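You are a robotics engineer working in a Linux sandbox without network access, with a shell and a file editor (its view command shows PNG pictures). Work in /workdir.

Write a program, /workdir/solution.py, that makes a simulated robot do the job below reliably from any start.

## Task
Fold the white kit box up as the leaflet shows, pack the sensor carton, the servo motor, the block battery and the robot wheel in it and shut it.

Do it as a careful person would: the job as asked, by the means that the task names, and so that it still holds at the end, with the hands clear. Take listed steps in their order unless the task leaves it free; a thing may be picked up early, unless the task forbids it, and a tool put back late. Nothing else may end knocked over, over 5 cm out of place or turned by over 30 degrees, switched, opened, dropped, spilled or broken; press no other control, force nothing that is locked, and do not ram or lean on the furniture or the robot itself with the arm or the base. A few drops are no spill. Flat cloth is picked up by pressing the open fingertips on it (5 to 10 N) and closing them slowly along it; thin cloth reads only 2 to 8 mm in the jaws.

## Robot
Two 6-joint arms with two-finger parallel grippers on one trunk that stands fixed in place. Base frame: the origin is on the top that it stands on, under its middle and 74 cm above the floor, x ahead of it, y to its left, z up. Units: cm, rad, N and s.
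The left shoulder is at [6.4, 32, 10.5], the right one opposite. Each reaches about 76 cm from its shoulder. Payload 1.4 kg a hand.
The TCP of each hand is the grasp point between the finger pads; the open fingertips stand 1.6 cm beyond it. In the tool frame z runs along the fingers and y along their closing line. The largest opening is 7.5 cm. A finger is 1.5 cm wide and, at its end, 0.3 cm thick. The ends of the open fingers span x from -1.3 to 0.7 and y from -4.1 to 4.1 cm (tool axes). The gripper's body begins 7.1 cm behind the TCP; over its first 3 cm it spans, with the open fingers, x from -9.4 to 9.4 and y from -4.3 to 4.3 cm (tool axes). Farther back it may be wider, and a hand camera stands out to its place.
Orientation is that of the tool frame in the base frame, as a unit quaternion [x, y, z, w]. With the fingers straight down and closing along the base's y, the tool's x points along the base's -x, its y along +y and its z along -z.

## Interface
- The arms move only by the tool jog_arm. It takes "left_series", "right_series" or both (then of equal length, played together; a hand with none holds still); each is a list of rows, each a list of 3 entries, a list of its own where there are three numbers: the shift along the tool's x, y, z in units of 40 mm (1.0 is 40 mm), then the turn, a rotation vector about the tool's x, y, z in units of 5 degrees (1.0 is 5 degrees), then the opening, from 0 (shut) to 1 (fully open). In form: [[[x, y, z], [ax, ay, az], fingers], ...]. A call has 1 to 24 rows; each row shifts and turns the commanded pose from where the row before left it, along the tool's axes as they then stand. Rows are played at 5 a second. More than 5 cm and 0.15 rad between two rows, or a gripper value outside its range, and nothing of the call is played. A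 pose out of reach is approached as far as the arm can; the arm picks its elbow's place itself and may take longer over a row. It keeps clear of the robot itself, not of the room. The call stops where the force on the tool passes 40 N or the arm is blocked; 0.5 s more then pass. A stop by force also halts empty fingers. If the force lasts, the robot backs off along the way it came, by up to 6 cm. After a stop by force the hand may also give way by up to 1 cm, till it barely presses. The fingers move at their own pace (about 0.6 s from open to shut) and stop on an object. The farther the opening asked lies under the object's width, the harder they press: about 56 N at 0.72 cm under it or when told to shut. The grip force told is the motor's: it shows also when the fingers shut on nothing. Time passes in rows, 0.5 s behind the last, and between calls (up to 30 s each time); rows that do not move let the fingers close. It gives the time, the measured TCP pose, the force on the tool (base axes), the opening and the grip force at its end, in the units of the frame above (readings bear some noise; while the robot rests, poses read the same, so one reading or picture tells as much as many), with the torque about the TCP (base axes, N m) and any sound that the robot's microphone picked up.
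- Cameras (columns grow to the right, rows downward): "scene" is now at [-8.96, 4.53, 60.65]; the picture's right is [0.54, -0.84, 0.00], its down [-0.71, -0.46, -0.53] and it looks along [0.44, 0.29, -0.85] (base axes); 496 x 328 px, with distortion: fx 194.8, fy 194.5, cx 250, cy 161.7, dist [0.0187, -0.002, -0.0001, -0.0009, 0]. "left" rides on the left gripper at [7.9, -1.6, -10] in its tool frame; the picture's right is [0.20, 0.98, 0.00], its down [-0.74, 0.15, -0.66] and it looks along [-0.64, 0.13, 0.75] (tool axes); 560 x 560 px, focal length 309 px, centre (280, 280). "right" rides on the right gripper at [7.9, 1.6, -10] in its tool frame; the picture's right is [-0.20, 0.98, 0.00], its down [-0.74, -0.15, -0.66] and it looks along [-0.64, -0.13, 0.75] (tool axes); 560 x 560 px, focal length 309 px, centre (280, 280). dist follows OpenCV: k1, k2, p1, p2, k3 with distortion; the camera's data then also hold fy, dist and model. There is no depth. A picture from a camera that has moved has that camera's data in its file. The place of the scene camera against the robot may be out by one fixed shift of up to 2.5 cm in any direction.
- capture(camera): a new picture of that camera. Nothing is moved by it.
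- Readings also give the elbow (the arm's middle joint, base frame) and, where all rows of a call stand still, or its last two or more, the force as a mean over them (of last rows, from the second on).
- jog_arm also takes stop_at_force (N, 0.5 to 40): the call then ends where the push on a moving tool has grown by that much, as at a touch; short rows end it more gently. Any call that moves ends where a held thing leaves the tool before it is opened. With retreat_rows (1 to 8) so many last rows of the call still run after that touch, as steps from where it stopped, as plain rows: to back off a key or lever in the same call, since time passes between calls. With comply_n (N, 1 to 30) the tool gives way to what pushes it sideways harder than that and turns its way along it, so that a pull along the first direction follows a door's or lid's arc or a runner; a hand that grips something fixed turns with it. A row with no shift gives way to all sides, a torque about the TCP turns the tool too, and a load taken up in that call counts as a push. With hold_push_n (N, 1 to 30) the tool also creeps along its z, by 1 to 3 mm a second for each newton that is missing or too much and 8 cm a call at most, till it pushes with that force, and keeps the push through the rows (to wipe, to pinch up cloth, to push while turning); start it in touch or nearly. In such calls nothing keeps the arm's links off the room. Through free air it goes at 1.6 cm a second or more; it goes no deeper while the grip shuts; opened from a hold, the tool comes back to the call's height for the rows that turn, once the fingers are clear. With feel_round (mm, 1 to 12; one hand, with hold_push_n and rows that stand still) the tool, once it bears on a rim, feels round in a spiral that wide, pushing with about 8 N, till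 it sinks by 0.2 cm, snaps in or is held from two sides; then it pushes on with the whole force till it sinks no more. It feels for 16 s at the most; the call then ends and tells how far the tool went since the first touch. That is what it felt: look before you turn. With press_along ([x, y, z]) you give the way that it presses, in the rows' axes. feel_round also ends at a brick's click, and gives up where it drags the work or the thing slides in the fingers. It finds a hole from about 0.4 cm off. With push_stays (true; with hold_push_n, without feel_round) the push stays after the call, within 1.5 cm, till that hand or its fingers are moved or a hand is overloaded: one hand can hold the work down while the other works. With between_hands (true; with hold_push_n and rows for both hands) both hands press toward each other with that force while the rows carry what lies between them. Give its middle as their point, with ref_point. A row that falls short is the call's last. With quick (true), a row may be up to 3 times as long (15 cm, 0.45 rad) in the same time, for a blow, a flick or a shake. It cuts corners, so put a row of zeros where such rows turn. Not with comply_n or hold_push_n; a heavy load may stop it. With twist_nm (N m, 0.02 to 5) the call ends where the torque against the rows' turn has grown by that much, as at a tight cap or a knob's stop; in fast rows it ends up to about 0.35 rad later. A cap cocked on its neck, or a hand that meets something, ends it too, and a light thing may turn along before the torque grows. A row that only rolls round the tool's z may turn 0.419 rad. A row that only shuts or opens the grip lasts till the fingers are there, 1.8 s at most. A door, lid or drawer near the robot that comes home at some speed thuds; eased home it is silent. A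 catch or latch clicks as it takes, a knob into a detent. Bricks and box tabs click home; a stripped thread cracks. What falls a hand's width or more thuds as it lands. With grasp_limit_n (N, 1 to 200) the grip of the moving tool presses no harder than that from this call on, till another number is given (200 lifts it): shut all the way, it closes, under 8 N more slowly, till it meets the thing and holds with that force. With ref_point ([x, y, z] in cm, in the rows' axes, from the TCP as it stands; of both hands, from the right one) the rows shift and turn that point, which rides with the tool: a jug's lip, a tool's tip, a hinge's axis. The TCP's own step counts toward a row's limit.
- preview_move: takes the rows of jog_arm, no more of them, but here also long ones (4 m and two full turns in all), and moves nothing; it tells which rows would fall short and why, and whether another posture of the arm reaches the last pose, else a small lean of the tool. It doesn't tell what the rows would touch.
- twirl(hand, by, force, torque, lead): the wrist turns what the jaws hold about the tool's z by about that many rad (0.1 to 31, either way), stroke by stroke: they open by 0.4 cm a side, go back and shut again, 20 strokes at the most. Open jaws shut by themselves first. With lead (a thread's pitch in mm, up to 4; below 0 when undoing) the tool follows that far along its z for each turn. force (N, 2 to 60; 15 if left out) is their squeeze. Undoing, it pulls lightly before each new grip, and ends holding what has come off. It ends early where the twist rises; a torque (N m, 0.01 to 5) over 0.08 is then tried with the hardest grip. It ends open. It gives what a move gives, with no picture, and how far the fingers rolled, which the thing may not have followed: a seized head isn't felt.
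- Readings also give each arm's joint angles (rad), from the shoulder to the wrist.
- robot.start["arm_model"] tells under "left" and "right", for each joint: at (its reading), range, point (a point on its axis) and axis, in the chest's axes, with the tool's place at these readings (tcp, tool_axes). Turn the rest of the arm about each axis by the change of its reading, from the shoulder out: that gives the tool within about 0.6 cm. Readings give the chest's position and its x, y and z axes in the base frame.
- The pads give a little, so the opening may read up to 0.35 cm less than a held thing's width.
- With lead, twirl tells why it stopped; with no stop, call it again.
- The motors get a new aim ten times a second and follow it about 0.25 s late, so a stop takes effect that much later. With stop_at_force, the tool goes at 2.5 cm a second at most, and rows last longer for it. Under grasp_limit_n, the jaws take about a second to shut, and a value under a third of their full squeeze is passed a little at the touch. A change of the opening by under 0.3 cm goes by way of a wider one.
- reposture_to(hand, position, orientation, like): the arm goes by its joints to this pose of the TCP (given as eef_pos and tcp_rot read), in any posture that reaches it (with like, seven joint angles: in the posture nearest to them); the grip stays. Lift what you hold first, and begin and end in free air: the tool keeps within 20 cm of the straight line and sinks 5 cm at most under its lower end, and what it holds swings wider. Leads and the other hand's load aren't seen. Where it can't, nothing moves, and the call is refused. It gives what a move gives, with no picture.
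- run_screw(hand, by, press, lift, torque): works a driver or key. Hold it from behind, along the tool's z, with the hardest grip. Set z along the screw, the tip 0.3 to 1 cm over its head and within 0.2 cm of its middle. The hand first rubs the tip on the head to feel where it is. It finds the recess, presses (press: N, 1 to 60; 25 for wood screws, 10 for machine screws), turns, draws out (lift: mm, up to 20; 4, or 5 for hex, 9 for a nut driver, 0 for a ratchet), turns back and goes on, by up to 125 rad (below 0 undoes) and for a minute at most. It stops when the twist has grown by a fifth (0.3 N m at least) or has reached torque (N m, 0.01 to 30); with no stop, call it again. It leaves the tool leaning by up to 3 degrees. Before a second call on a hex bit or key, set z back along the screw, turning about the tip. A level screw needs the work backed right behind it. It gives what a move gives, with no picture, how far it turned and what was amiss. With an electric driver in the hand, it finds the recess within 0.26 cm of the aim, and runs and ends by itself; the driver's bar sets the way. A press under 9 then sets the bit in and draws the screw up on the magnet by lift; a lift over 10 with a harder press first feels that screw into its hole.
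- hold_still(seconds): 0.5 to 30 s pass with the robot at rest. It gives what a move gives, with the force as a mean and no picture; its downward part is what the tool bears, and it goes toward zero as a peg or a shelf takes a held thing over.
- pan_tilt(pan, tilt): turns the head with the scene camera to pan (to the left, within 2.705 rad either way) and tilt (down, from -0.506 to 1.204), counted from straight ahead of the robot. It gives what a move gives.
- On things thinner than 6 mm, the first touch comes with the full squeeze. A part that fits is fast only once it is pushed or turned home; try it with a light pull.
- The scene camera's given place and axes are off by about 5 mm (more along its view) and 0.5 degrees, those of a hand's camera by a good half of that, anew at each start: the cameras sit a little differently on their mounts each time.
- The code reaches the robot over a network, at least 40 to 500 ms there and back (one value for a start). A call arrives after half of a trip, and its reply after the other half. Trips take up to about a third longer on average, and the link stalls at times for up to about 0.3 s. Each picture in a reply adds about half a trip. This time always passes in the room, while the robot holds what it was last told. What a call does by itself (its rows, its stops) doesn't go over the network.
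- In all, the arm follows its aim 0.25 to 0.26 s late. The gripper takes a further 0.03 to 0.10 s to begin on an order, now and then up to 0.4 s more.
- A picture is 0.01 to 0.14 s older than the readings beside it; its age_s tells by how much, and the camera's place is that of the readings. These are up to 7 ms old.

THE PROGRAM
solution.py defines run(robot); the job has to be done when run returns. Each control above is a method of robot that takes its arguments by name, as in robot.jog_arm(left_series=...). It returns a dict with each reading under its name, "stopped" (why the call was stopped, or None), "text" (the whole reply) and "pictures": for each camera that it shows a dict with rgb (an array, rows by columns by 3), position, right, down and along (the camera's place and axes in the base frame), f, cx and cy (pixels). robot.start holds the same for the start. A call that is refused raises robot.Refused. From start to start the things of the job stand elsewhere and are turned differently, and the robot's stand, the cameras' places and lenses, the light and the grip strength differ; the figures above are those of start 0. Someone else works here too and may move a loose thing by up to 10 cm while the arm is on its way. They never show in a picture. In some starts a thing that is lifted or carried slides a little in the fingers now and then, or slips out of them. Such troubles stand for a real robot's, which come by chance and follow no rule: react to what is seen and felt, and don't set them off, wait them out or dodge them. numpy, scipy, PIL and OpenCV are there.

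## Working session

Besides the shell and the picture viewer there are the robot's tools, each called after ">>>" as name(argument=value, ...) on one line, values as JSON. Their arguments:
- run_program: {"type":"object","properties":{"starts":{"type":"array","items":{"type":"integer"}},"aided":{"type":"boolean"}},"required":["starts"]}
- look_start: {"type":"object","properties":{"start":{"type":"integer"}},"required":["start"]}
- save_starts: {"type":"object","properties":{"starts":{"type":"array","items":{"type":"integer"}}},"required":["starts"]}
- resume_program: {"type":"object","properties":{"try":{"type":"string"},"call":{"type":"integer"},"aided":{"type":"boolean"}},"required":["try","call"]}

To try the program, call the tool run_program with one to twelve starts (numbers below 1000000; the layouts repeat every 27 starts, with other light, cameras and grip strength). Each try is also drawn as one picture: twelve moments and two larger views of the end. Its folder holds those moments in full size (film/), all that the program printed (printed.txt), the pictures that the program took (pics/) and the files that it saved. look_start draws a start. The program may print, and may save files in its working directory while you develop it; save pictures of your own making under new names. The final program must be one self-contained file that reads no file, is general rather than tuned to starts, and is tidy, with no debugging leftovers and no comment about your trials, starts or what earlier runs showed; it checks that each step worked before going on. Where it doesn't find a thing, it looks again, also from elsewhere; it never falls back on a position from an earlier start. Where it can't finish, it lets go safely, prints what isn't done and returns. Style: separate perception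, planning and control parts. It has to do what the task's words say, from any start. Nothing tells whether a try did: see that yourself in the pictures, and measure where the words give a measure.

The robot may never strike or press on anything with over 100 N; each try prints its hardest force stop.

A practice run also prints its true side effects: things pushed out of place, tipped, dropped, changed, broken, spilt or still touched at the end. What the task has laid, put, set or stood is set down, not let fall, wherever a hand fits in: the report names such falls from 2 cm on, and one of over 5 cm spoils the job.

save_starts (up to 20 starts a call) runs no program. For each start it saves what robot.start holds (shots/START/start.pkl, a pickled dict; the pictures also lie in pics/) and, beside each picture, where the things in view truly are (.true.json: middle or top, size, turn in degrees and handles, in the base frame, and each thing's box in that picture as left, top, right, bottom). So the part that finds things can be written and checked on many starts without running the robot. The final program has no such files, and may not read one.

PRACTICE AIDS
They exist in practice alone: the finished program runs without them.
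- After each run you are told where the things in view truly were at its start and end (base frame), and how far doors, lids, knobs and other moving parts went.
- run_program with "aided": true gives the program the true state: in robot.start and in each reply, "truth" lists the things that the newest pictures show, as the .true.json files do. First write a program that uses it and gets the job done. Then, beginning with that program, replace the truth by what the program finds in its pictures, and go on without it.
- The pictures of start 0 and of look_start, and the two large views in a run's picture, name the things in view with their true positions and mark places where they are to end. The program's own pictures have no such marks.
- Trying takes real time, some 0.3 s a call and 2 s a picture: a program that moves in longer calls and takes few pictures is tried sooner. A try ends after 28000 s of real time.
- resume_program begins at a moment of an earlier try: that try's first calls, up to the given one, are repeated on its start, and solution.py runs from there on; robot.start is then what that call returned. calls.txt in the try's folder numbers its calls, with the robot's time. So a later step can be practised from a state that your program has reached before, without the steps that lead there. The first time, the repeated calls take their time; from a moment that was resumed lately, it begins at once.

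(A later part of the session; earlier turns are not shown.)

View /workdir/view/a.png

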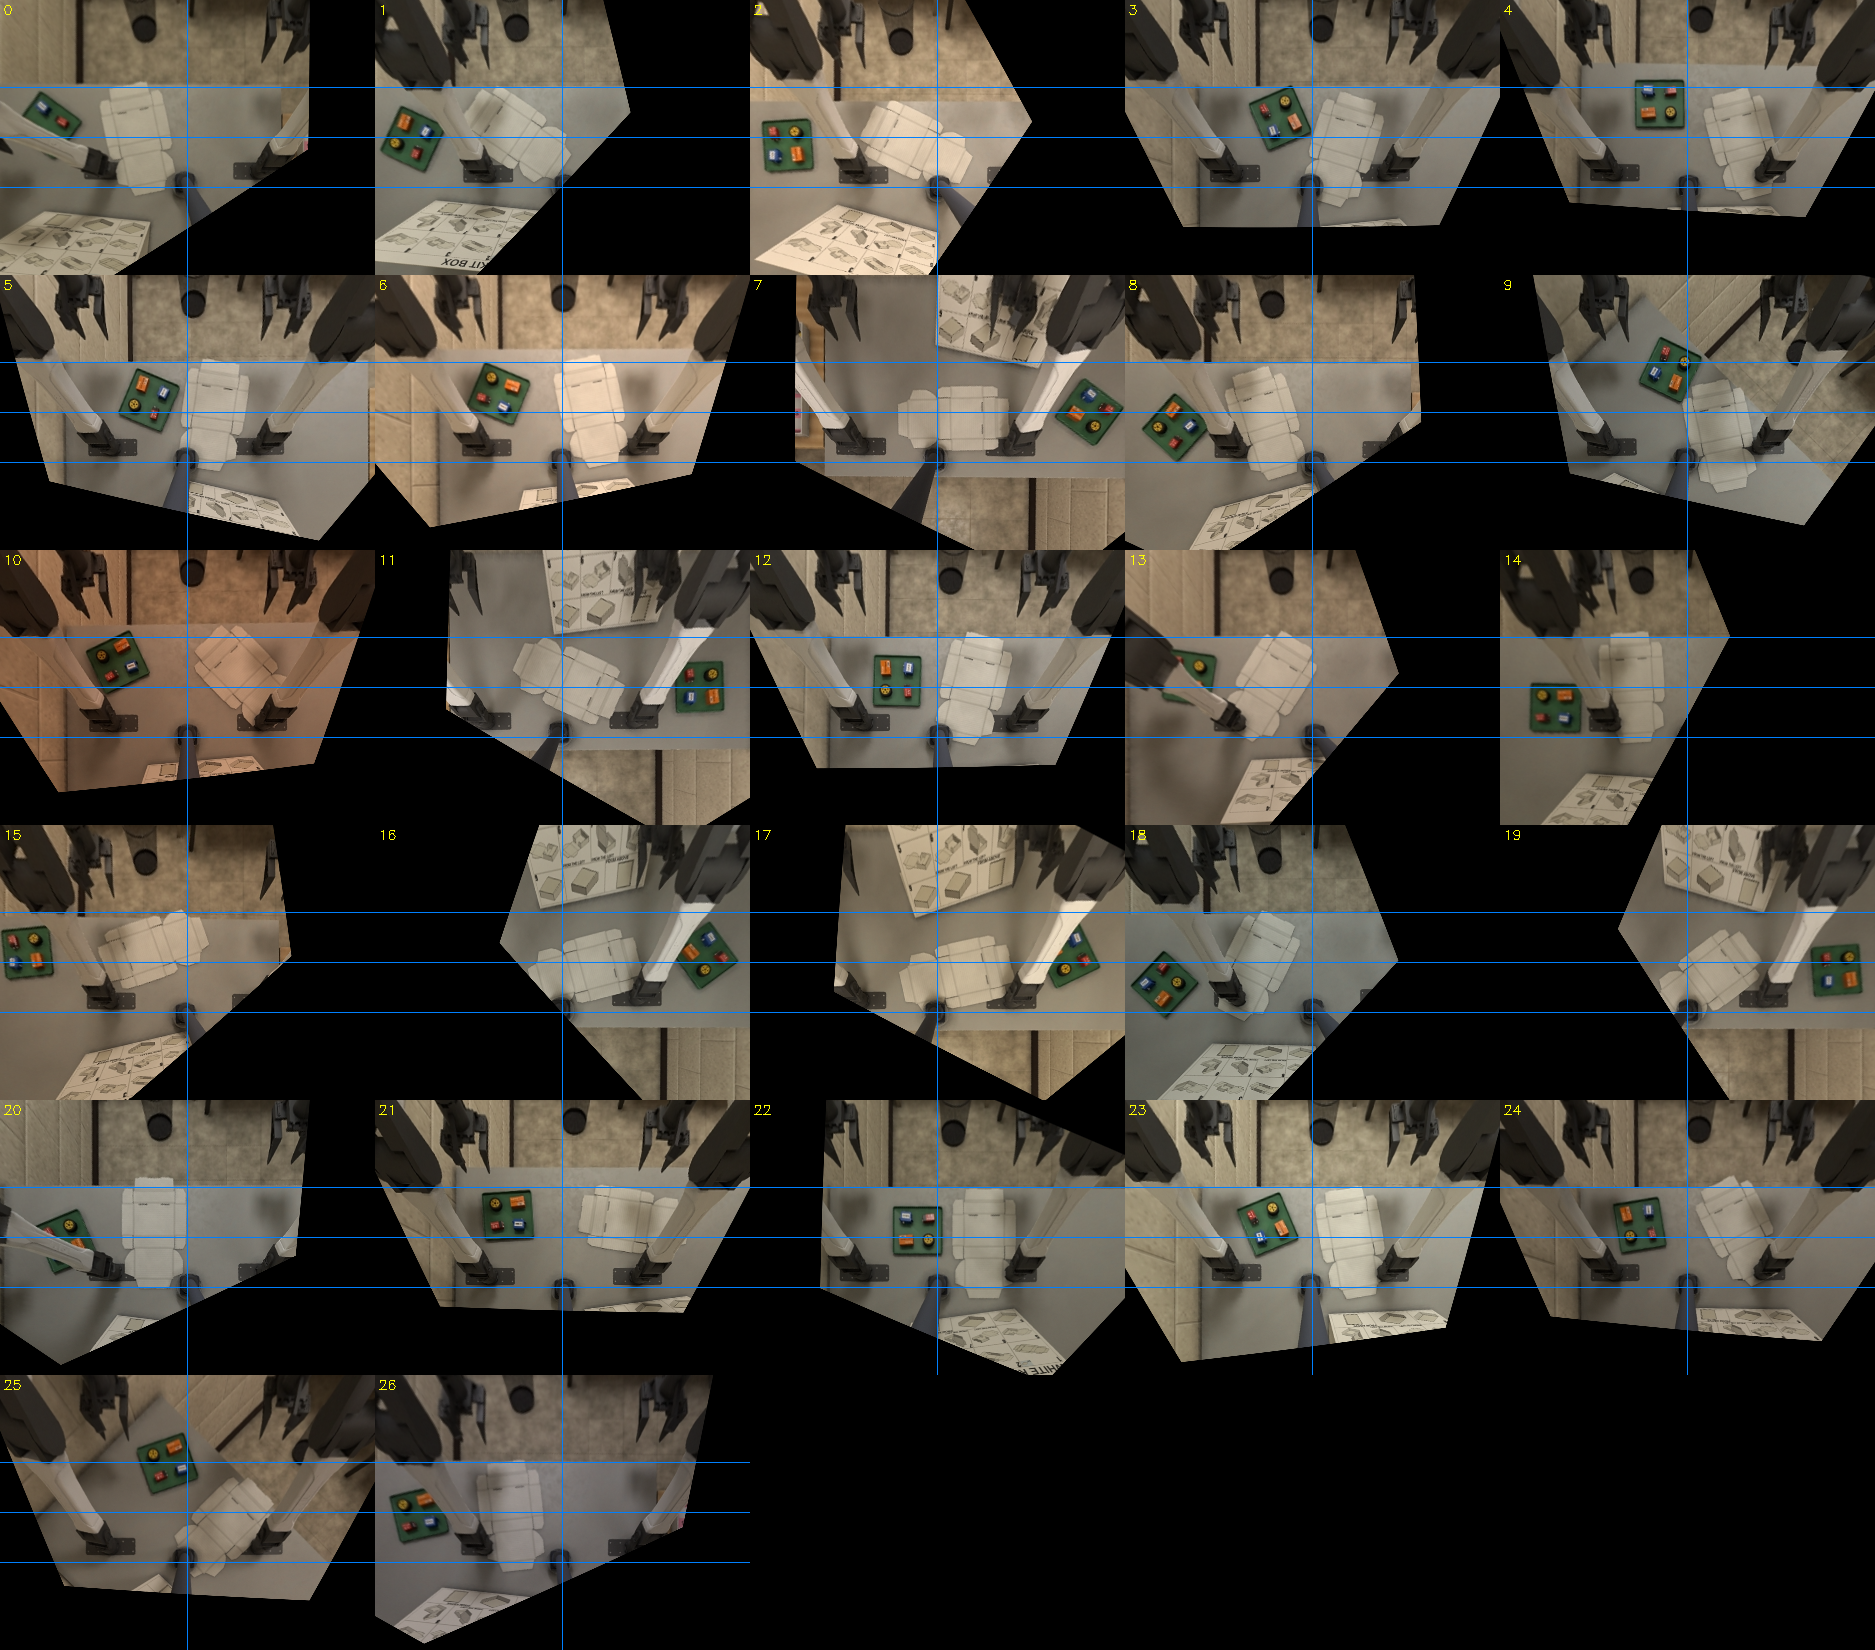

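```bash
cd /workdir; python3 - <<'E'
import pickle,numpy as np
from scipy.spatial.transform import Rotation as Rot
np.set_printoptions(precision=3,suppress=True)
for s in (0,5,13,7):
  d=pickle.load(open(f'shots/{s}/start.pkl','rb'))
  for h in ('left','right'):
    m=d['arm_model'][h]; idx=[0,1,3,4,5,6]
    P=np.array(m['point'])[idx]; A=np.array(m['axis'])[idx]; q=np.array(m['at'])[idx]; tcp=np.array(m['tcp']); R=np.array(m['tool_axes']).T
    q0=np.array([0,0,np.pi/2,0,np.pi/2,0])
    for i in range(6):
        r=Rot.from_rotvec(A[i]/np.linalg.norm(A[i])*(q0[i]-q[i])).as_matrix()
        for j in range(i+1,6): P[j]=P[i]+r@(P[j]-P[i]); A[j]=r@A[j]
        tcp=P[i]+r@(tcp-P[i]); R=r@R
    print(s,h,P.ravel(),tcp,d['chest position']); 
    if s==0: print(A,R)
E
```

```text
0 left [ 6.    30.    -4.09   8.    30.     0.     8.001 30.002 26.401 32.502
 30.002 32.403 39.901 29.997 36.348 43.433 30.004 32.406] [56.531 30.001 28.011] [0.0, -0.02, 10.49]
[[ 0.  0. -1.]
 [ 0.  1.  0.]
 [ 0.  1. -0.]
 [ 0.  1. -0.]
 [-0.  0.  1.]
 [-1. -0. -0.]] [[ 0. -0.  1.]
 [-0.  1.  0.]
 [-1. -0.  0.]]
0 right [  6.    -30.     -4.09    8.    -29.998   0.      7.998 -30.001  26.405
  32.5   -29.994  32.402  39.899 -29.999  36.349  43.432 -29.994  32.404] [ 56.534 -30.     28.   ] [0.0, -0.02, 10.49]
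[[ 0.  0.  1.]
 [ 0.  1.  0.]
 [ 0.  1. -0.]
 [ 0.  1. -0.]
 [ 0. -0. -1.]
 [ 1.  0. -0.]] [[-0. -0.  1.]
 [-0.  1.  0.]
 [-1. -0. -0.]]
5 left [ 6.    30.    -4.09   8.    29.999  0.     8.003 29.995 26.406 32.494
 30.001 32.401 39.89  29.998 36.356 43.425 30.002 32.408] [56.523 30.002 28.009] [-0.0, 0.0, 10.5]
5 right [  6.    -30.     -4.09    8.    -29.995   0.      8.002 -30.003  26.401
  32.5   -30.001  32.406  39.905 -29.999  36.36   43.436 -29.996  32.404] [ 56.537 -29.992  28.009] [-0.0, 0.0, 10.5]
13 left [ 6.    30.    -4.09   8.001 29.996 -0.     7.999 30.    26.402 32.498
 29.999 32.41  39.904 30.003 36.363 43.428 30.001 32.409] [56.531 30.004 28.01 ] [-0.01, 0.01, 10.52]
13 right [  6.    -30.     -4.09    8.    -29.998   0.      7.999 -29.994  26.399
  32.5   -29.997  32.406  39.906 -30.     36.358  43.427 -30.002  32.4  ] [ 56.531 -29.995  28.007] [-0.01, 0.01, 10.52]
7 left [ 6.    30.    -4.09   8.    29.997  0.     8.002 29.993 26.405 32.498
 29.999 32.405 39.896 30.002 36.351 43.429 30.002 32.405] [56.532 29.995 28.001] [-0.0, 0.0, 10.5]
7 right [  6.    -30.     -4.09    8.002 -29.999   0.      7.996 -29.999  26.398
  32.494 -29.995  32.4    39.889 -29.994  36.355  43.426 -30.001  32.404] [ 56.523 -29.993  28.001] [-0.0, 0.0, 10.5]
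```

```bash
cd /workdir; mkdir -p dev exp; cat > dev/kin.py <<'E'
import numpy as np
from scipy.spatial.transform import Rotation as Rot

SIDE = {'left': 1, 'right': -1}
LO = np.array([-2.583, -1.536, 0.035, -1.536, 0.035, -2.059])
HI = np.array([3.019, 2.059, 3.054, 1.536, 3.107, 2.059])
UPPER, FORE, FORE_BEND, WRIST = 26.4, float(np.hypot(24.5, 6.0)), float(np.arctan2(6.0, 24.5)), 7.4
TCP_OFF = np.array([4.4, 0.0, 16.63])


def rx(a): c, s = np.cos(a), np.sin(a); return np.array([[1, 0, 0], [0, c, -s], [0, s, c]])
def ry(a): c, s = np.cos(a), np.sin(a); return np.array([[c, 0, s], [0, 1, 0], [-s, 0, c]])
def rz(a): c, s = np.cos(a), np.sin(a); return np.array([[c, -s, 0], [s, c, 0], [0, 0, 1]])
def unit(v): v = np.asarray(v, float); return v / np.linalg.norm(v)
TOOL0 = ry(np.pi / 2)


def fk(hand, q, chain=False):
    s = -SIDE[hand]
    R = rz(s * q[0]); sh = np.array([6, 30 * SIDE[hand], 10.5]) + R @ [2, 0, 0]
    R = R @ ry(q[1]); el = sh + R @ [0, 0, UPPER]
    R = R @ ry(q[2] - np.pi / 2); j4 = el + R @ [24.5, 0, 6]
    R = R @ ry(q[3]); w = j4 + R @ [WRIST, 0, 0]
    R = R @ rz(-s * (q[4] - np.pi / 2)) @ rx(s * q[5]) @ TOOL0
    p = w + R @ TCP_OFF
    return (p, R, [sh, el, j4, w]) if chain else (p, R)


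def ik(hand, p, R):
    """Joint angles and the margin (rad) to the nearest limit; below 0 the pose is out of reach."""
    s = -SIDE[hand]
    w = p - R @ TCP_OFF - [6, 30 * SIDE[hand], 10.5]
    az = np.arctan2(w[1], w[0])
    M = rz(-az) @ R @ TOOL0.T
    z = M[:, 0]
    yaw = np.arcsin(np.clip(z[1], -1, 1)); pitch = np.arctan2(-z[2], z[0])
    if pitch < -np.pi / 2: pitch += 2 * np.pi
    N = rz(-yaw) @ ry(-pitch) @ M
    roll = np.arctan2(N[2, 1], N[1, 1])
    r = np.hypot(w[0], w[1]) - 2 - WRIST * np.cos(pitch); h = w[2] + WRIST * np.sin(pitch)
    d = np.hypot(r, h)
    ce = (d * d - UPPER ** 2 - FORE ** 2) / (2 * UPPER * FORE)
    bend = np.arccos(np.clip(ce, -1, 1))
    q1 = np.arctan2(r, h) - np.arctan2(FORE * np.sin(bend), UPPER + FORE * np.cos(bend))
    q2 = bend + FORE_BEND
    q = np.array([s * az, q1, q2, pitch - q1 - q2 + np.pi / 2, np.pi / 2 - s * yaw, s * roll])
    margin = min((q - LO).min(), (HI - q).min(), (UPPER + FORE - d) / 8)
    return q, margin
E
cat > /tmp/t.py <<'E'
import sys,pickle; sys.path.insert(0,'dev')
from kin import *
for s in (0,13,7):
  d=pickle.load(open(f'shots/{s}/start.pkl','rb'))
  for h in SIDE:
    q=np.delete(d[h+'_joint angles'],2); p,R=fk(h,q)
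    print(p.round(2),d[h+'_eef_pos'],Rot.from_matrix(R).as_quat().round(3),d[h+'_tcp_rot'],(ik(h,p,R)[0]-q).round(4))
p,R=fk('right',[0.524, 0.145,1.576, 0.742, 1.756, 0.035]);print(p,Rot.from_matrix(R).as_quat())
rng=np.random.default_rng(0)
for h in SIDE:
  for i in range(4):
    q=rng.uniform([-1,0,.6,-1,.3,-2],[1,1,2,1,2.8,2]); print((ik(h,*fk(h,q))[0]-q).round(4))
E
python3 /tmp/t.py
```

```text
[ 8.44 64.18 11.05] [8.46, 64.21, 11.09] [-0.004  1.    -0.007 -0.005] [-0.004, 1.0, -0.007, -0.005] [ 0.  0.  0. -0.  0.  0.]
[ 39.96 -29.49  12.12] [39.92, -29.49, 12.1] [ 0.003  1.     0.004 -0.007] [0.003, 1.0, 0.004, -0.008] [-0. -0.  0.  0.  0. -0.]
[16.15 54.   12.6 ] [16.13, 54.05, 12.62] [-0.002  1.     0.001  0.001] [-0.002, 1.0, 0.002, 0.001] [ 0.  0. -0.  0.  0. -0.]
[ 39.69 -29.5   12.69] [39.66, -29.51, 12.67] [ 0.002  1.     0.004 -0.017] [0.002, 1.0, 0.004, -0.017] [-0. -0.  0. -0.  0. -0.]
[40.01 29.44 10.47] [40.03, 29.45, 10.48] [-0.001  1.    -0.006  0.001] [-0.002, 1.0, -0.006, 0.001] [-0.  0. -0.  0.  0. -0.]
[ 38.91 -22.04  12.09] [38.9, -22.02, 12.11] [-0.002  1.     0.003 -0.011] [-0.002, 1.0, 0.003, -0.01] [-0. -0.  0.  0.  0. -0.]
[ 44.1989548  -11.28752403  17.62204928] [-0.19743178  0.9184731   0.00761042  0.34259295]
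[ 0.      0.     -0.      6.2832  0.      0.    ]
[ 0.  0. -0. -0.  0.  0.]
[ 0. -0.  0. -0.  0.  0.]
[ 0.  0. -0.  0.  0.  0.]
[ 0.  0.  0. -0.  0.  0.]
[-0. -0.  0. -0.  0.  0.]
[ 0.  0. -0.  0.  0.  0.]
[ 0.  0. -0.  0.  0.  0.]
```

```bash
cd /workdir; cat > dev/ctl.py <<'E'
import pickle, cv2
np.set_printoptions(precision=2, suppress=True, linewidth=160)
HANDS = ('left', 'right')

class Rec:
    def __init__(self, robot):
        self.r = robot; self.start = robot.start; self.Refused = robot.Refused; self.log = [('start', {}, self.slim(robot.start))]
    def slim(self, r):
        r = dict(r); r['pictures'] = {c: dict(p) for c, p in r.get('pictures', {}).items()}; return r
    def __getattr__(self, n):
        def f(**k):
            out = getattr(self.r, n)(**k); self.log.append((n, k, self.slim(out))); return out
        return f
    def save(self): pickle.dump(self.log, open('log.pkl', 'wb'))

def read_pose(r, h): return np.array(r[h + '_eef_pos']), Rot.from_quat(r[h + '_tcp_rot']).as_matrix()

def frame(z, y):
    z = unit(z); y = np.asarray(y, float); y = unit(y - z * (y @ z))
    return np.c_[np.cross(y, z), y, z]

def cam_axes(hand):
    s = -SIDE[hand]
    return Rot.from_matrix(np.array([[-0.2*s,0.98,0],[-0.74,-0.15*s,-0.66],[-0.64,-0.13*s,0.75]]).T).as_matrix(), np.array([7.9,1.6*s,-10])

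def look_pose(hand, cam, target, up, raise_deg=0):
    C, c = cam_axes(hand)
    a = unit(np.array(target, float) - cam); d = -np.array(up, float); d = unit(d - a * (d @ a))
    R = np.c_[np.cross(d, a), d, a] @ rx(-np.radians(raise_deg)) @ C.T
    return np.array(cam) - R @ c, R

class Ctl:
    def __init__(self, robot):
        self.robot = robot; self.r = robot.start
        self.cmd = {h: read_pose(self.r, h) for h in HANDS}
        self.grip = {h: float(np.clip(self.r[h + '_gripper_width'] / 7.5, 0, 1)) for h in HANDS}
        self.truth = {}
        self.note(self.r)
    def note(self, r):
        if 'time' in r and 'left_eef_pos' in r: self.r = r
        for t in r.get('truth', []): self.truth[t['name'].replace('white kit box ', '')] = t
        return r
    def pose(self, h): return read_pose(self.r, h)
    def rows(self, h, path):
        p, R = self.cmd[h]; out = []
        for p2, R2, g in path:
            out.append([list(map(float, R.T @ (p2 - p) / 4)), list(map(float, Rot.from_matrix(R.T @ R2).as_rotvec() / np.radians(5))), float(g)])
            p, R = p2, R2
        return out
    def play(self, paths, **kw):
        n = max(len(v) for v in paths.values())
        paths = {h: v + [v[-1]] * (n - len(v)) for h, v in paths.items()}
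        for i in range(0, n, 24):
            r = self.note(self.robot.jog_arm(**{h + '_series': self.rows(h, v[i:i + 24]) for h, v in paths.items()}, **kw))
            for h, v in paths.items():
                e = v[i:i + 24][-1]; self.cmd[h] = e[:2]; self.grip[h] = e[2]
            for k in r:
                if 'out of reach' in k or 'sound' in k: print('  !', k, r[k])
            if r['stopped']:
                print('  STOP', r['stopped'])
                for h in paths: self.cmd[h] = self.pose(h)
                break
        return r
    def line(self, h, p=None, R=None, g=None, step=3.0, turn=0.14, start=None):
        p0, R0, g0 = start or (*self.cmd[h], self.grip[h])
        p = p0 if p is None else np.array(p, float); R = R0 if R is None else R; g = g0 if g is None else g
        w = Rot.from_matrix(R0.T @ R).as_rotvec()
        n = int(max(1, np.ceil(np.linalg.norm(p - p0) / step), np.ceil(np.linalg.norm(w) / turn)))
        return [(p0 + (p - p0) * k / n, R0 @ Rot.from_rotvec(w * k / n).as_matrix(), g) for k in range(1, n + 1)]
    def move(self, h, p=None, R=None, g=None, step=3.0, turn=0.14, **kw):
        return self.play({h: self.line(h, p, R, g, step, turn)}, **kw)
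    def jline(self, h, p, R, g=None):
        q0 = ik(h, *self.cmd[h])[0]; q1, m = ik(h, np.array(p, float), R)
        if m < 0: print('  unreachable', h, p, q1, m)
        g = self.grip[h] if g is None else g
        for n in range(1, 200):
            P = [fk(h, q0 + (q1 - q0) * k / n) for k in range(n + 1)]
            if all(np.linalg.norm(a[0] - b[0]) < 4 and Rot.from_matrix(a[1].T @ b[1]).magnitude() < 0.14 for a, b in zip(P, P[1:])): break
        return [(a, b, g) for a, b in P[1:]]
    def jmove(self, h, p, R, g=None): return self.play({h: self.jline(h, p, R, g)})
    def cap(self, c): return self.note(self.robot.capture(camera=c))['pictures'][c]
    def show(self, h, tag=''):
        p, R = self.pose(h); pc, Rc = self.cmd[h]
        print(tag, h[0], 't', self.r['time'], 'p', p, 'err', p - pc, np.degrees(Rot.from_matrix(R @ Rc.T).as_rotvec()).round(1), 'F', self.r[h + '_ft_force'], 'w', self.r[h + '_gripper_width'])

def run(robot):
    rec = Rec(robot)
    try: main(Ctl(rec))
    finally:
        rec.save()
        print('.' * 2500)
E
cat > mk.sh <<'E'
#!/bin/bash
cat dev/kin.py dev/ctl.py "$@" > solution.py; python3 -m py_compile solution.py
E
chmod +x mk.sh
cat > exp/e1.py <<'E'
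def main(c):
    h='right'
    D=frame((0,0,-1),(0,1,0))
    c.jmove(h,(30,-20,10),D); c.show(h)
    for i in range(8):
        c.move(h,c.cmd[h][0]+[0,0,-0.15]); c.show(h)
    for i in range(6):
        c.move(h,c.cmd[h][0]+[0,0,0.3]); c.show(h)
    for i in range(6):
        c.move(h,c.cmd[h][0]+[0,0.2,0]); c.show(h)
    for i in range(6):
        c.move(h,c.cmd[h][0]+[0.2,0,0]); c.show(h)
    # finger views
    for z,y in [((0,1,-1),(1,0,0))]:
        pass
    p,R=look_pose('left',np.array([30,12,16.]),(30,-8,12),(0,0,-1),raise_deg=22)
    print(p,R,ik('left',p,R))
    c.jmove('left',p,R); c.show('left')
    for a in (-90,-45,0,45,90,135):
        for g in (1,0):
            R=rz(np.radians(a))@D
            p=np.array([30,-8,8.])
            print(a,ik(h,p,R)[1])
            if ik(h,p,R)[1]>0:
                c.jmove(h,p,R,g); c.move(h); c.show(h); c.cap('left')
    c.cap('right'); c.cap('scene')
E
./mk.sh exp/e1.py
```

```text
(no output)
```

>>> run_program(starts=[20], aided=true)

```text
start 20: the program ran to its end; ended at 62 s after 60 calls; force stops 0; side effects: none; picture: runs/004_start20/film.png
truly, at the start (base frame, cm): white kit box middle [27.1, 13.8, 0.2], turned 90.0 degrees; sensor carton middle [15.9, 43.0, 1.3], turned -154.0 degrees; white kit box inside top [26.9, 13.8, 0.3], turned 90.0 degrees; servo motor middle [12.6, 51.1, 1.4], turned -163.0 degrees; block battery middle [20.7, 54.5, 1.3], turned -152.0 degrees; robot wheel middle [24.0, 46.5, 1.3], turned -158.0 degrees; kit tray middle [18.3, 48.7, 0.6], turned -158.0 degrees; white kit box left front ear middle [36.3, 3.2, 0.2], turned to -0.0 degrees (shut 90.0, open 0.0); white kit box left side middle [27.0, 3.3, 0.2], turned to -0.0 degrees (shut 90.0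, open 0.0); white kit box left back ear middle [18.1, 3.3, 0.2], turned to 0.0 degrees (shut 90.0, open 0.0); white kit box right lid wing middle [9.3, 23.3, 0.2], turned to 0.0 degrees (shut 90.0, open 0.0); white kit box wall top middle [38.8, 13.7, 0.2], turned to -0.0 degrees (shut 90.0, open 0.0); white kit box inner wall middle [41.4, 13.7, 0.2], turned to -0.0 degrees (shut 90.0, open 0.0)
truly, at the end (base frame, cm): white kit box middle [27.1, 13.8, 0.2], turned 90.0 degrees; sensor carton middle [15.9, 43.0, 1.3], turned -154.0 degrees; white kit box inside top [26.9, 13.8, 0.3], turned 90.0 degrees; robot wheel middle [24.0, 46.5, 1.3], turned -158.0 degrees; white kit box left side middle [27.0, 3.3, 0.2], turned to -0.0 degrees (shut 90.0, open 0.0); white kit box left front ear middle [36.3, 3.2, 0.2], turned to -0.0 degrees (shut 90.0, open 0.0); white kit box left back ear middle [18.1, 3.3, 0.2], turned to 0.0 degrees (shut 90.0, open 0.0); white kit box front wall middle [36.1, 13.7, 0.2], turned to -0.0 degrees (shut 90.0, open 0.0); white kit box wall top middle [38.8, 13.7, 0.2], turned to -0.0 degrees (shut 90.0, open 0.0); white kit box back wall middle [18.0, 13.8, 0.2], turned to -0.0 degrees (shut 90.0, open 0.0); white kit box left lid wing middle [9.2, 4.4, 0.2], turned to 0.0 degrees (shut 90.0, open 0.0); white kit box inner wall middle [41.4, 13.7, 0.2], turned to -0.0 degrees (shut 90.0, open 0.0); white kit box lid middle [9.5, 13.9, 0.2], turned to -0.0 degrees (shut 90.0, open 0.0); white kit box right side middle [27.1, 24.3, 0.2], turned to -0.0 degrees (shut 90.0, open 0.0); white kit box right front ear middle [36.4, 24.2, 0.2], turned to -0.0 degrees (shut 90.0, open 0.0); white kit box right back ear middle [18.2, 24.3, 0.2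], turned to 0.0 degrees (shut 90.0, open 0.0)
truly, parts that move: white kit box left front ear turns from 90 (shut) to 0 (open) degrees: -0 at the start, -0 to -0 on the way, -0 at the end; white kit box left side turns from 90 (shut) to 0 (open) degrees: -0 at the start, -0 to -0 on the way, -0 at the end; white kit box left back ear turns from 90 (shut) to 0 (open) degrees: 0 at the start, 0 to 0 on the way, 0 at the end; white kit box right lid wing turns from 90 (shut) to 0 (open) degrees: 0 at the start, 0 to 0 on the way, 0 at the end; white kit box wall top turns from 90 (shut) to 0 (open) degrees: -0 at the start, -0 to -0 on the way, -0 at the end; white kit box inner wall turns from 90 (shut) to 0 (open) degrees: -0 at the start, -0 to -0 on the way, -0 at the end; white kit box left lid wing turns from 90 (shut) to 0 (open) degrees: 0 at the start, 0 to 0 on the way, 0 at the end; white kit box front wall turns from 90 (shut) to 0 (open) degrees: -0 at the start, -0 to -0 on the way, -0 at the end
...........................................................................................................................................................................................................................................................................................................................................................................................................................................................................................................................................................................................................................................................................................................................................................................................................................................................................................................................................................................................................................................................................................................................................................................................................................................................................................................................................................................................................................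........................................................................................................................................................................................................................................................................................................................................................................................................................................................................................................................................................................................................................................................................................................................................................................................................................................................................................................................................................................................................................................................................................................................................................................
```

```bash
cd /workdir; ls runs/004_start20; cut -c1-200 runs/004_start20/printed.txt; python3 tools/mont.py view/a.png 4 0.9 $(ls runs/004_start20/pics/0[1-9]*.png)
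```

```text
calls.txt
film
film.png
log.pkl
pics
printed.txt
solution.py
 r t 1.5 p [ 30.05 -19.97   9.77] err [ 0.05  0.03 -0.23] [0.5 1.1 0.1] F [4.5, 1.7, 0.9] w 7.5
 r t 2.5 p [ 29.95 -19.97   9.68] err [-0.05  0.03 -0.17] [0.2 1.  0.1] F [2.8, 0.9, -0.5] w 7.5
 r t 3.6 p [ 29.93 -20.     9.57] err [-0.07  0.   -0.13] [0.2 1.  0.1] F [1.4, 0.3, 0.3] w 7.5
 r t 4.6 p [ 29.95 -19.99   9.43] err [-0.05  0.01 -0.12] [0.2 0.9 0.1] F [2.3, 0.1, 1.3] w 7.5
 r t 5.5 p [ 29.84 -20.01   9.25] err [-0.16 -0.01 -0.15] [0.2 1.  0.1] F [1.4, 0.7, 0.8] w 7.5
 r t 6.5 p [ 29.87 -20.     9.2 ] err [-0.13  0.   -0.05] [0.2 0.9 0.1] F [3.7, 0.3, 1.2] w 7.5
 r t 7.5 p [ 29.9  -19.99   9.01] err [-0.1   0.01 -0.09] [0.2 0.8 0.1] F [0.8, -0.2, -0.3] w 7.5
 r t 8.4 p [ 29.95 -19.96   8.95] err [-0.05  0.04 -0.  ] [0.3 0.7 0.2] F [1.5, 0.4, 0.7] w 7.5
 r t 9.4 p [ 29.97 -19.91   8.92] err [-0.03  0.09  0.12] [0.3 0.5 0.1] F [2.5, 0.5, 1.7] w 7.5
 r t 10.3 p [ 29.89 -19.86   8.93] err [-0.11  0.14 -0.17] [0.3 0.7 0.1] F [0.6, -0.4, -0.2] w 7.5
 r t 11.3 p [ 29.87 -19.88   8.95] err [-0.13  0.12 -0.45] [0.2 0.7 0.1] F [0.0, -0.3, -1.6] w 7.5
 r t 12.2 p [ 29.96 -19.9    9.14] err [-0.04  0.1  -0.56] [0.3 0.6 0.1] F [-1.1, -0.6, -2.6] w 7.5
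 r t 13.2 p [ 29.99 -19.87   9.37] err [-0.01  0.13 -0.63] [0.3 0.7 0.1] F [-0.1, -0.1, -2.0] w 7.5
 r t 14.2 p [ 29.91 -19.89   9.59] err [-0.09  0.11 -0.71] [0.2 0.8 0.1] F [0.2, 0.2, -1.3] w 7.5
 r t 15.1 p [ 29.86 -19.9    9.92] err [-0.14  0.1  -0.68] [0.2 0.8 0.1] F [0.9, 0.0, -1.4] w 7.5
 r t 16.1 p [ 30.04 -19.77  10.04] err [ 0.04  0.03 -0.56] [0.3 0.6 0.1] F [-0.2, -1.0, -1.3] w 7.5
 r t 17.0 p [ 30.02 -19.66  10.15] err [ 0.02 -0.06 -0.45] [0.3 0.5 0.2] F [-0.7, -0.9, -1.7] w 7.5
 r t 18.0 p [ 30.02 -19.4   10.25] err [ 0.02  0.   -0.35] [0.3 0.3 0.2] F [0.3, 0.6, -0.7] w 7.5
 r t 19.0 p [ 29.92 -19.2   10.28] err [-0.08  0.   -0.32] [0.3 0.3 0.2] F [-0.1, -0.2, -1.0] w 7.5
 r t 19.9 p [ 29.88 -19.04  10.27] err [-0.12 -0.04 -0.33] [0.3 0.3 0.2] F [-1.0, -0.9, -1.7] w 7.5
 r t 20.9 p [ 29.85 -18.82  10.28] err [-0.15 -0.02 -0.32] [0.3 0.2 0.2] F [-1.0, -0.9, -1.7] w 7.5
 r t 21.8 p [ 30.07 -18.74  10.46] err [-0.13  0.06 -0.14] [ 0.6 -0.2  0.2] F [-2.1, -1.0, -1.4] w 7.5
 r t 22.8 p [ 30.22 -18.69  10.53] err [-0.18  0.11 -0.07] [ 0.6 -0.3  0.1] F [-2.0, -0.8, -1.3] w 7.5
 r t 23.8 p [ 30.42 -18.65  10.51] err [-0.18  0.15 -0.09] [ 0.6 -0.3  0.1] F [-1.9, -0.5, -1.2] w 7.5
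 r t 24.7 p [ 30.71 -18.64  10.57] err [-0.09  0.16 -0.03] [ 0.7 -0.5 -0. ] F [-4.7, -1.8, -1.5] w 7.5
 r t 25.7 p [ 30.9  -18.61  10.64] err [-0.1   0.19  0.04] [ 0.6 -0.3 -0. ] F [-4.1, -0.2, -1.9] w 7.5
 r t 26.6 p [ 31.05 -18.54  10.53] err [-0.15  0.26 -0.07] [ 0.6 -0.2 -0. ] F [-1.6, -0.7, -2.5] w 7.5
[29.99 -0.7  17.89] [[ 0.2   0.98 -0.  ]
 [ 0.5  -0.1  -0.86]
 [-0.85  0.17 -0.51]] (array([ 0.68, -0.11,  1.99,  0.45,  0.83, -0.76]), np.float64(0.7978908983562674))
 l t 32.2 p [30.06 -0.47 17.5 ] err [ 0.07  0.23 -0.39] [0.7 0.2 0. ] F [1.5, -0.5, 1.8] w 7.51
-90 -0.14454516179707966
-90 -0.14454516179707966
-45 0.37029433542862566
 r t 35.3 p [29.55 -9.59  8.5 ] err [-0.45 -1.59  0.5 ] [-1.8  1.1  3. ] F [-1.1, -7.4, 0.3] w 7.5
-45 0.37029433542862566
 r t 38.0 p [29.43 -9.55  8.41] err [-0.57 -1.55  0.41] [-2.   1.3  3.2] F [-0.4, -6.2, 0.4] w 0.0
0 0.3372819507474616
 r t 41.3 p [30.02 -8.23  8.15] err [ 0.02 -0.23  0.15] [-0.1 -0.6 -0.5] F [-1.6, -1.2, -0.4] w 7.5
0 0.3372819507474616
 r t 44.0 p [30.1  -8.12  8.16] err [ 0.1  -0.12  0.16] [-0.1 -0.6 -0.3] F [-1.8, -1.7, -1.0] w 0.0
45 0.3222981233374109
  ! right hand out of reach, approached as far as the arm can row 5 (row 5: the arm would meet the other arm; short by 0.0 cm and 0.087 rad)
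 r t 47.1 p [29.97 -8.4   8.12] err [-0.03 -0.4   0.12] [  0.2  -0.5 -12.8] F [-2.4, -2.0, -0.8] w 7.5
45 0.3222981233374109
 r t 49.8 p [29.99 -8.38  8.12] err [-0.01 -0.38  0.12] [  0.3  -0.6 -12.8] F [-0.4, -1.7, -1.9] w 0.0
90 0.34060144805406756
  ! right hand out of reach, approached as far as the arm can row 1 (row 1: the arm would meet the other arm; short by 0.1 cm and 0.14 rad)
 r t 52.6 p [29.98 -8.39  8.13] err [-0.02 -0.39  0.13] [  0.4  -0.4 -57.8] F [-2.5, -2.3, -1.1] w 7.47
90 0.34060144805406756
 r t 55.4 p [30.   -8.37  8.14] err [-0.   -0.37  0.14] [  0.5  -0.5 -57.8] F [-0.5, -1.2, -1.1] w 0.0
135 0.3737018213530092
  ! right hand out of reach, approached as far as the arm can row 1 (row 1: the arm would meet the other arm; short by 0.2 cm and 0.14 rad)
 r t 57.7 p [29.99 -8.38  8.14] err [-0.01 -0.38  0.14] [   0.6   -0.3 -102.8] F [-1.5, -1.9, -1.0] w 7.51
135 0.3737018213530092
 r t 60.8 p [29.99 -8.36  8.15] err [-0.01 -0.36  0.15] [   0.7   -0.3 -102.8] F [-2.0, -2.7, 0.0] w 0.0
........................................................................................................................................................................................................
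```

View /workdir/view/a.png

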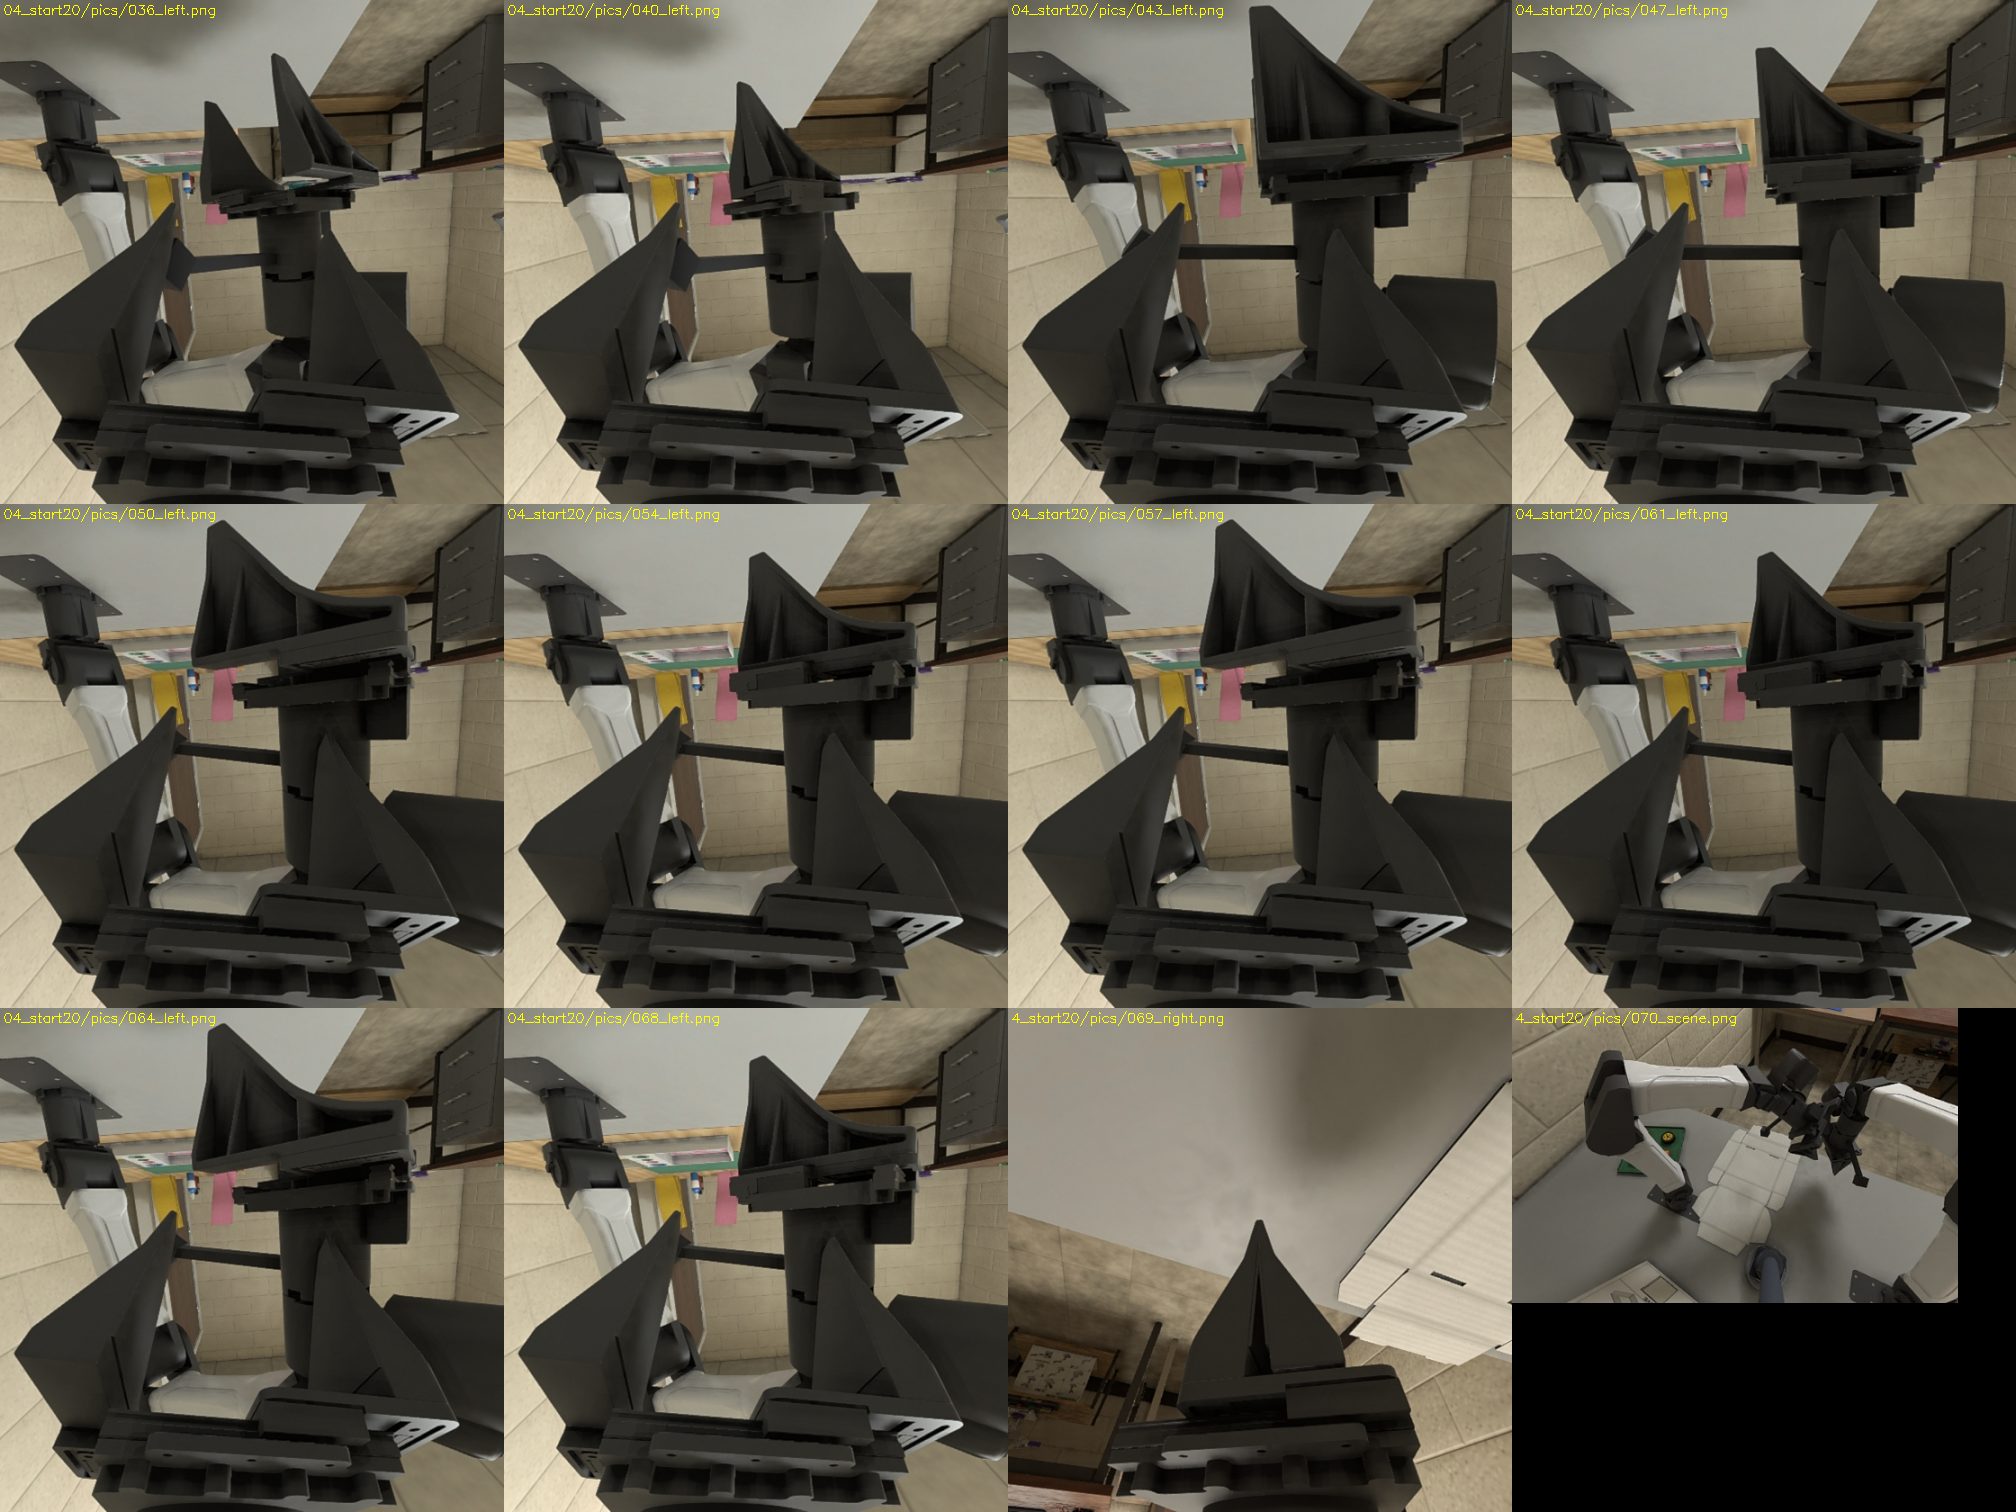

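```bash
cd /workdir; python3 - <<'E'
import cv2,sys,numpy as np
sys.path.insert(0,'tools')
from mont import mont
def g(f,x0,x1,y0,y1,s):
    im=cv2.imread(f)[y0:y1,x0:x1]; im=(255*(im/255.)**0.55).astype('u1'); im=cv2.resize(im,None,fx=s,fy=s,interpolation=cv2.INTER_CUBIC)
    for x in range((x0+19)//20*20,x1,20): cv2.putText(im,str(x),(int((x-x0+.5)*s)-10,im.shape[0]-5),0,.35,(0,0,255)); cv2.line(im,(int((x-x0+.5)*s),im.shape[0]-25),(int((x-x0+.5)*s),im.shape[0]-15),(0,0,255))
    for y in range((y0+19)//20*20,y1,20): cv2.putText(im,'- '+str(y),(0,int((y-y0+.5)*s)+3),0,.35,(0,0,255))
    return im
R='runs/004_start20/pics/'
mont([g(R+'043_left.png',240,530,0,260,3),g(R+'036_left.png',180,470,20,280,3),g(R+'069_right.png',140,430,210,470,3),g(R+'000_right.png',40,560,200,560,1.67)],'view/a.png',2,1)
E
```

```text
(no output)
```

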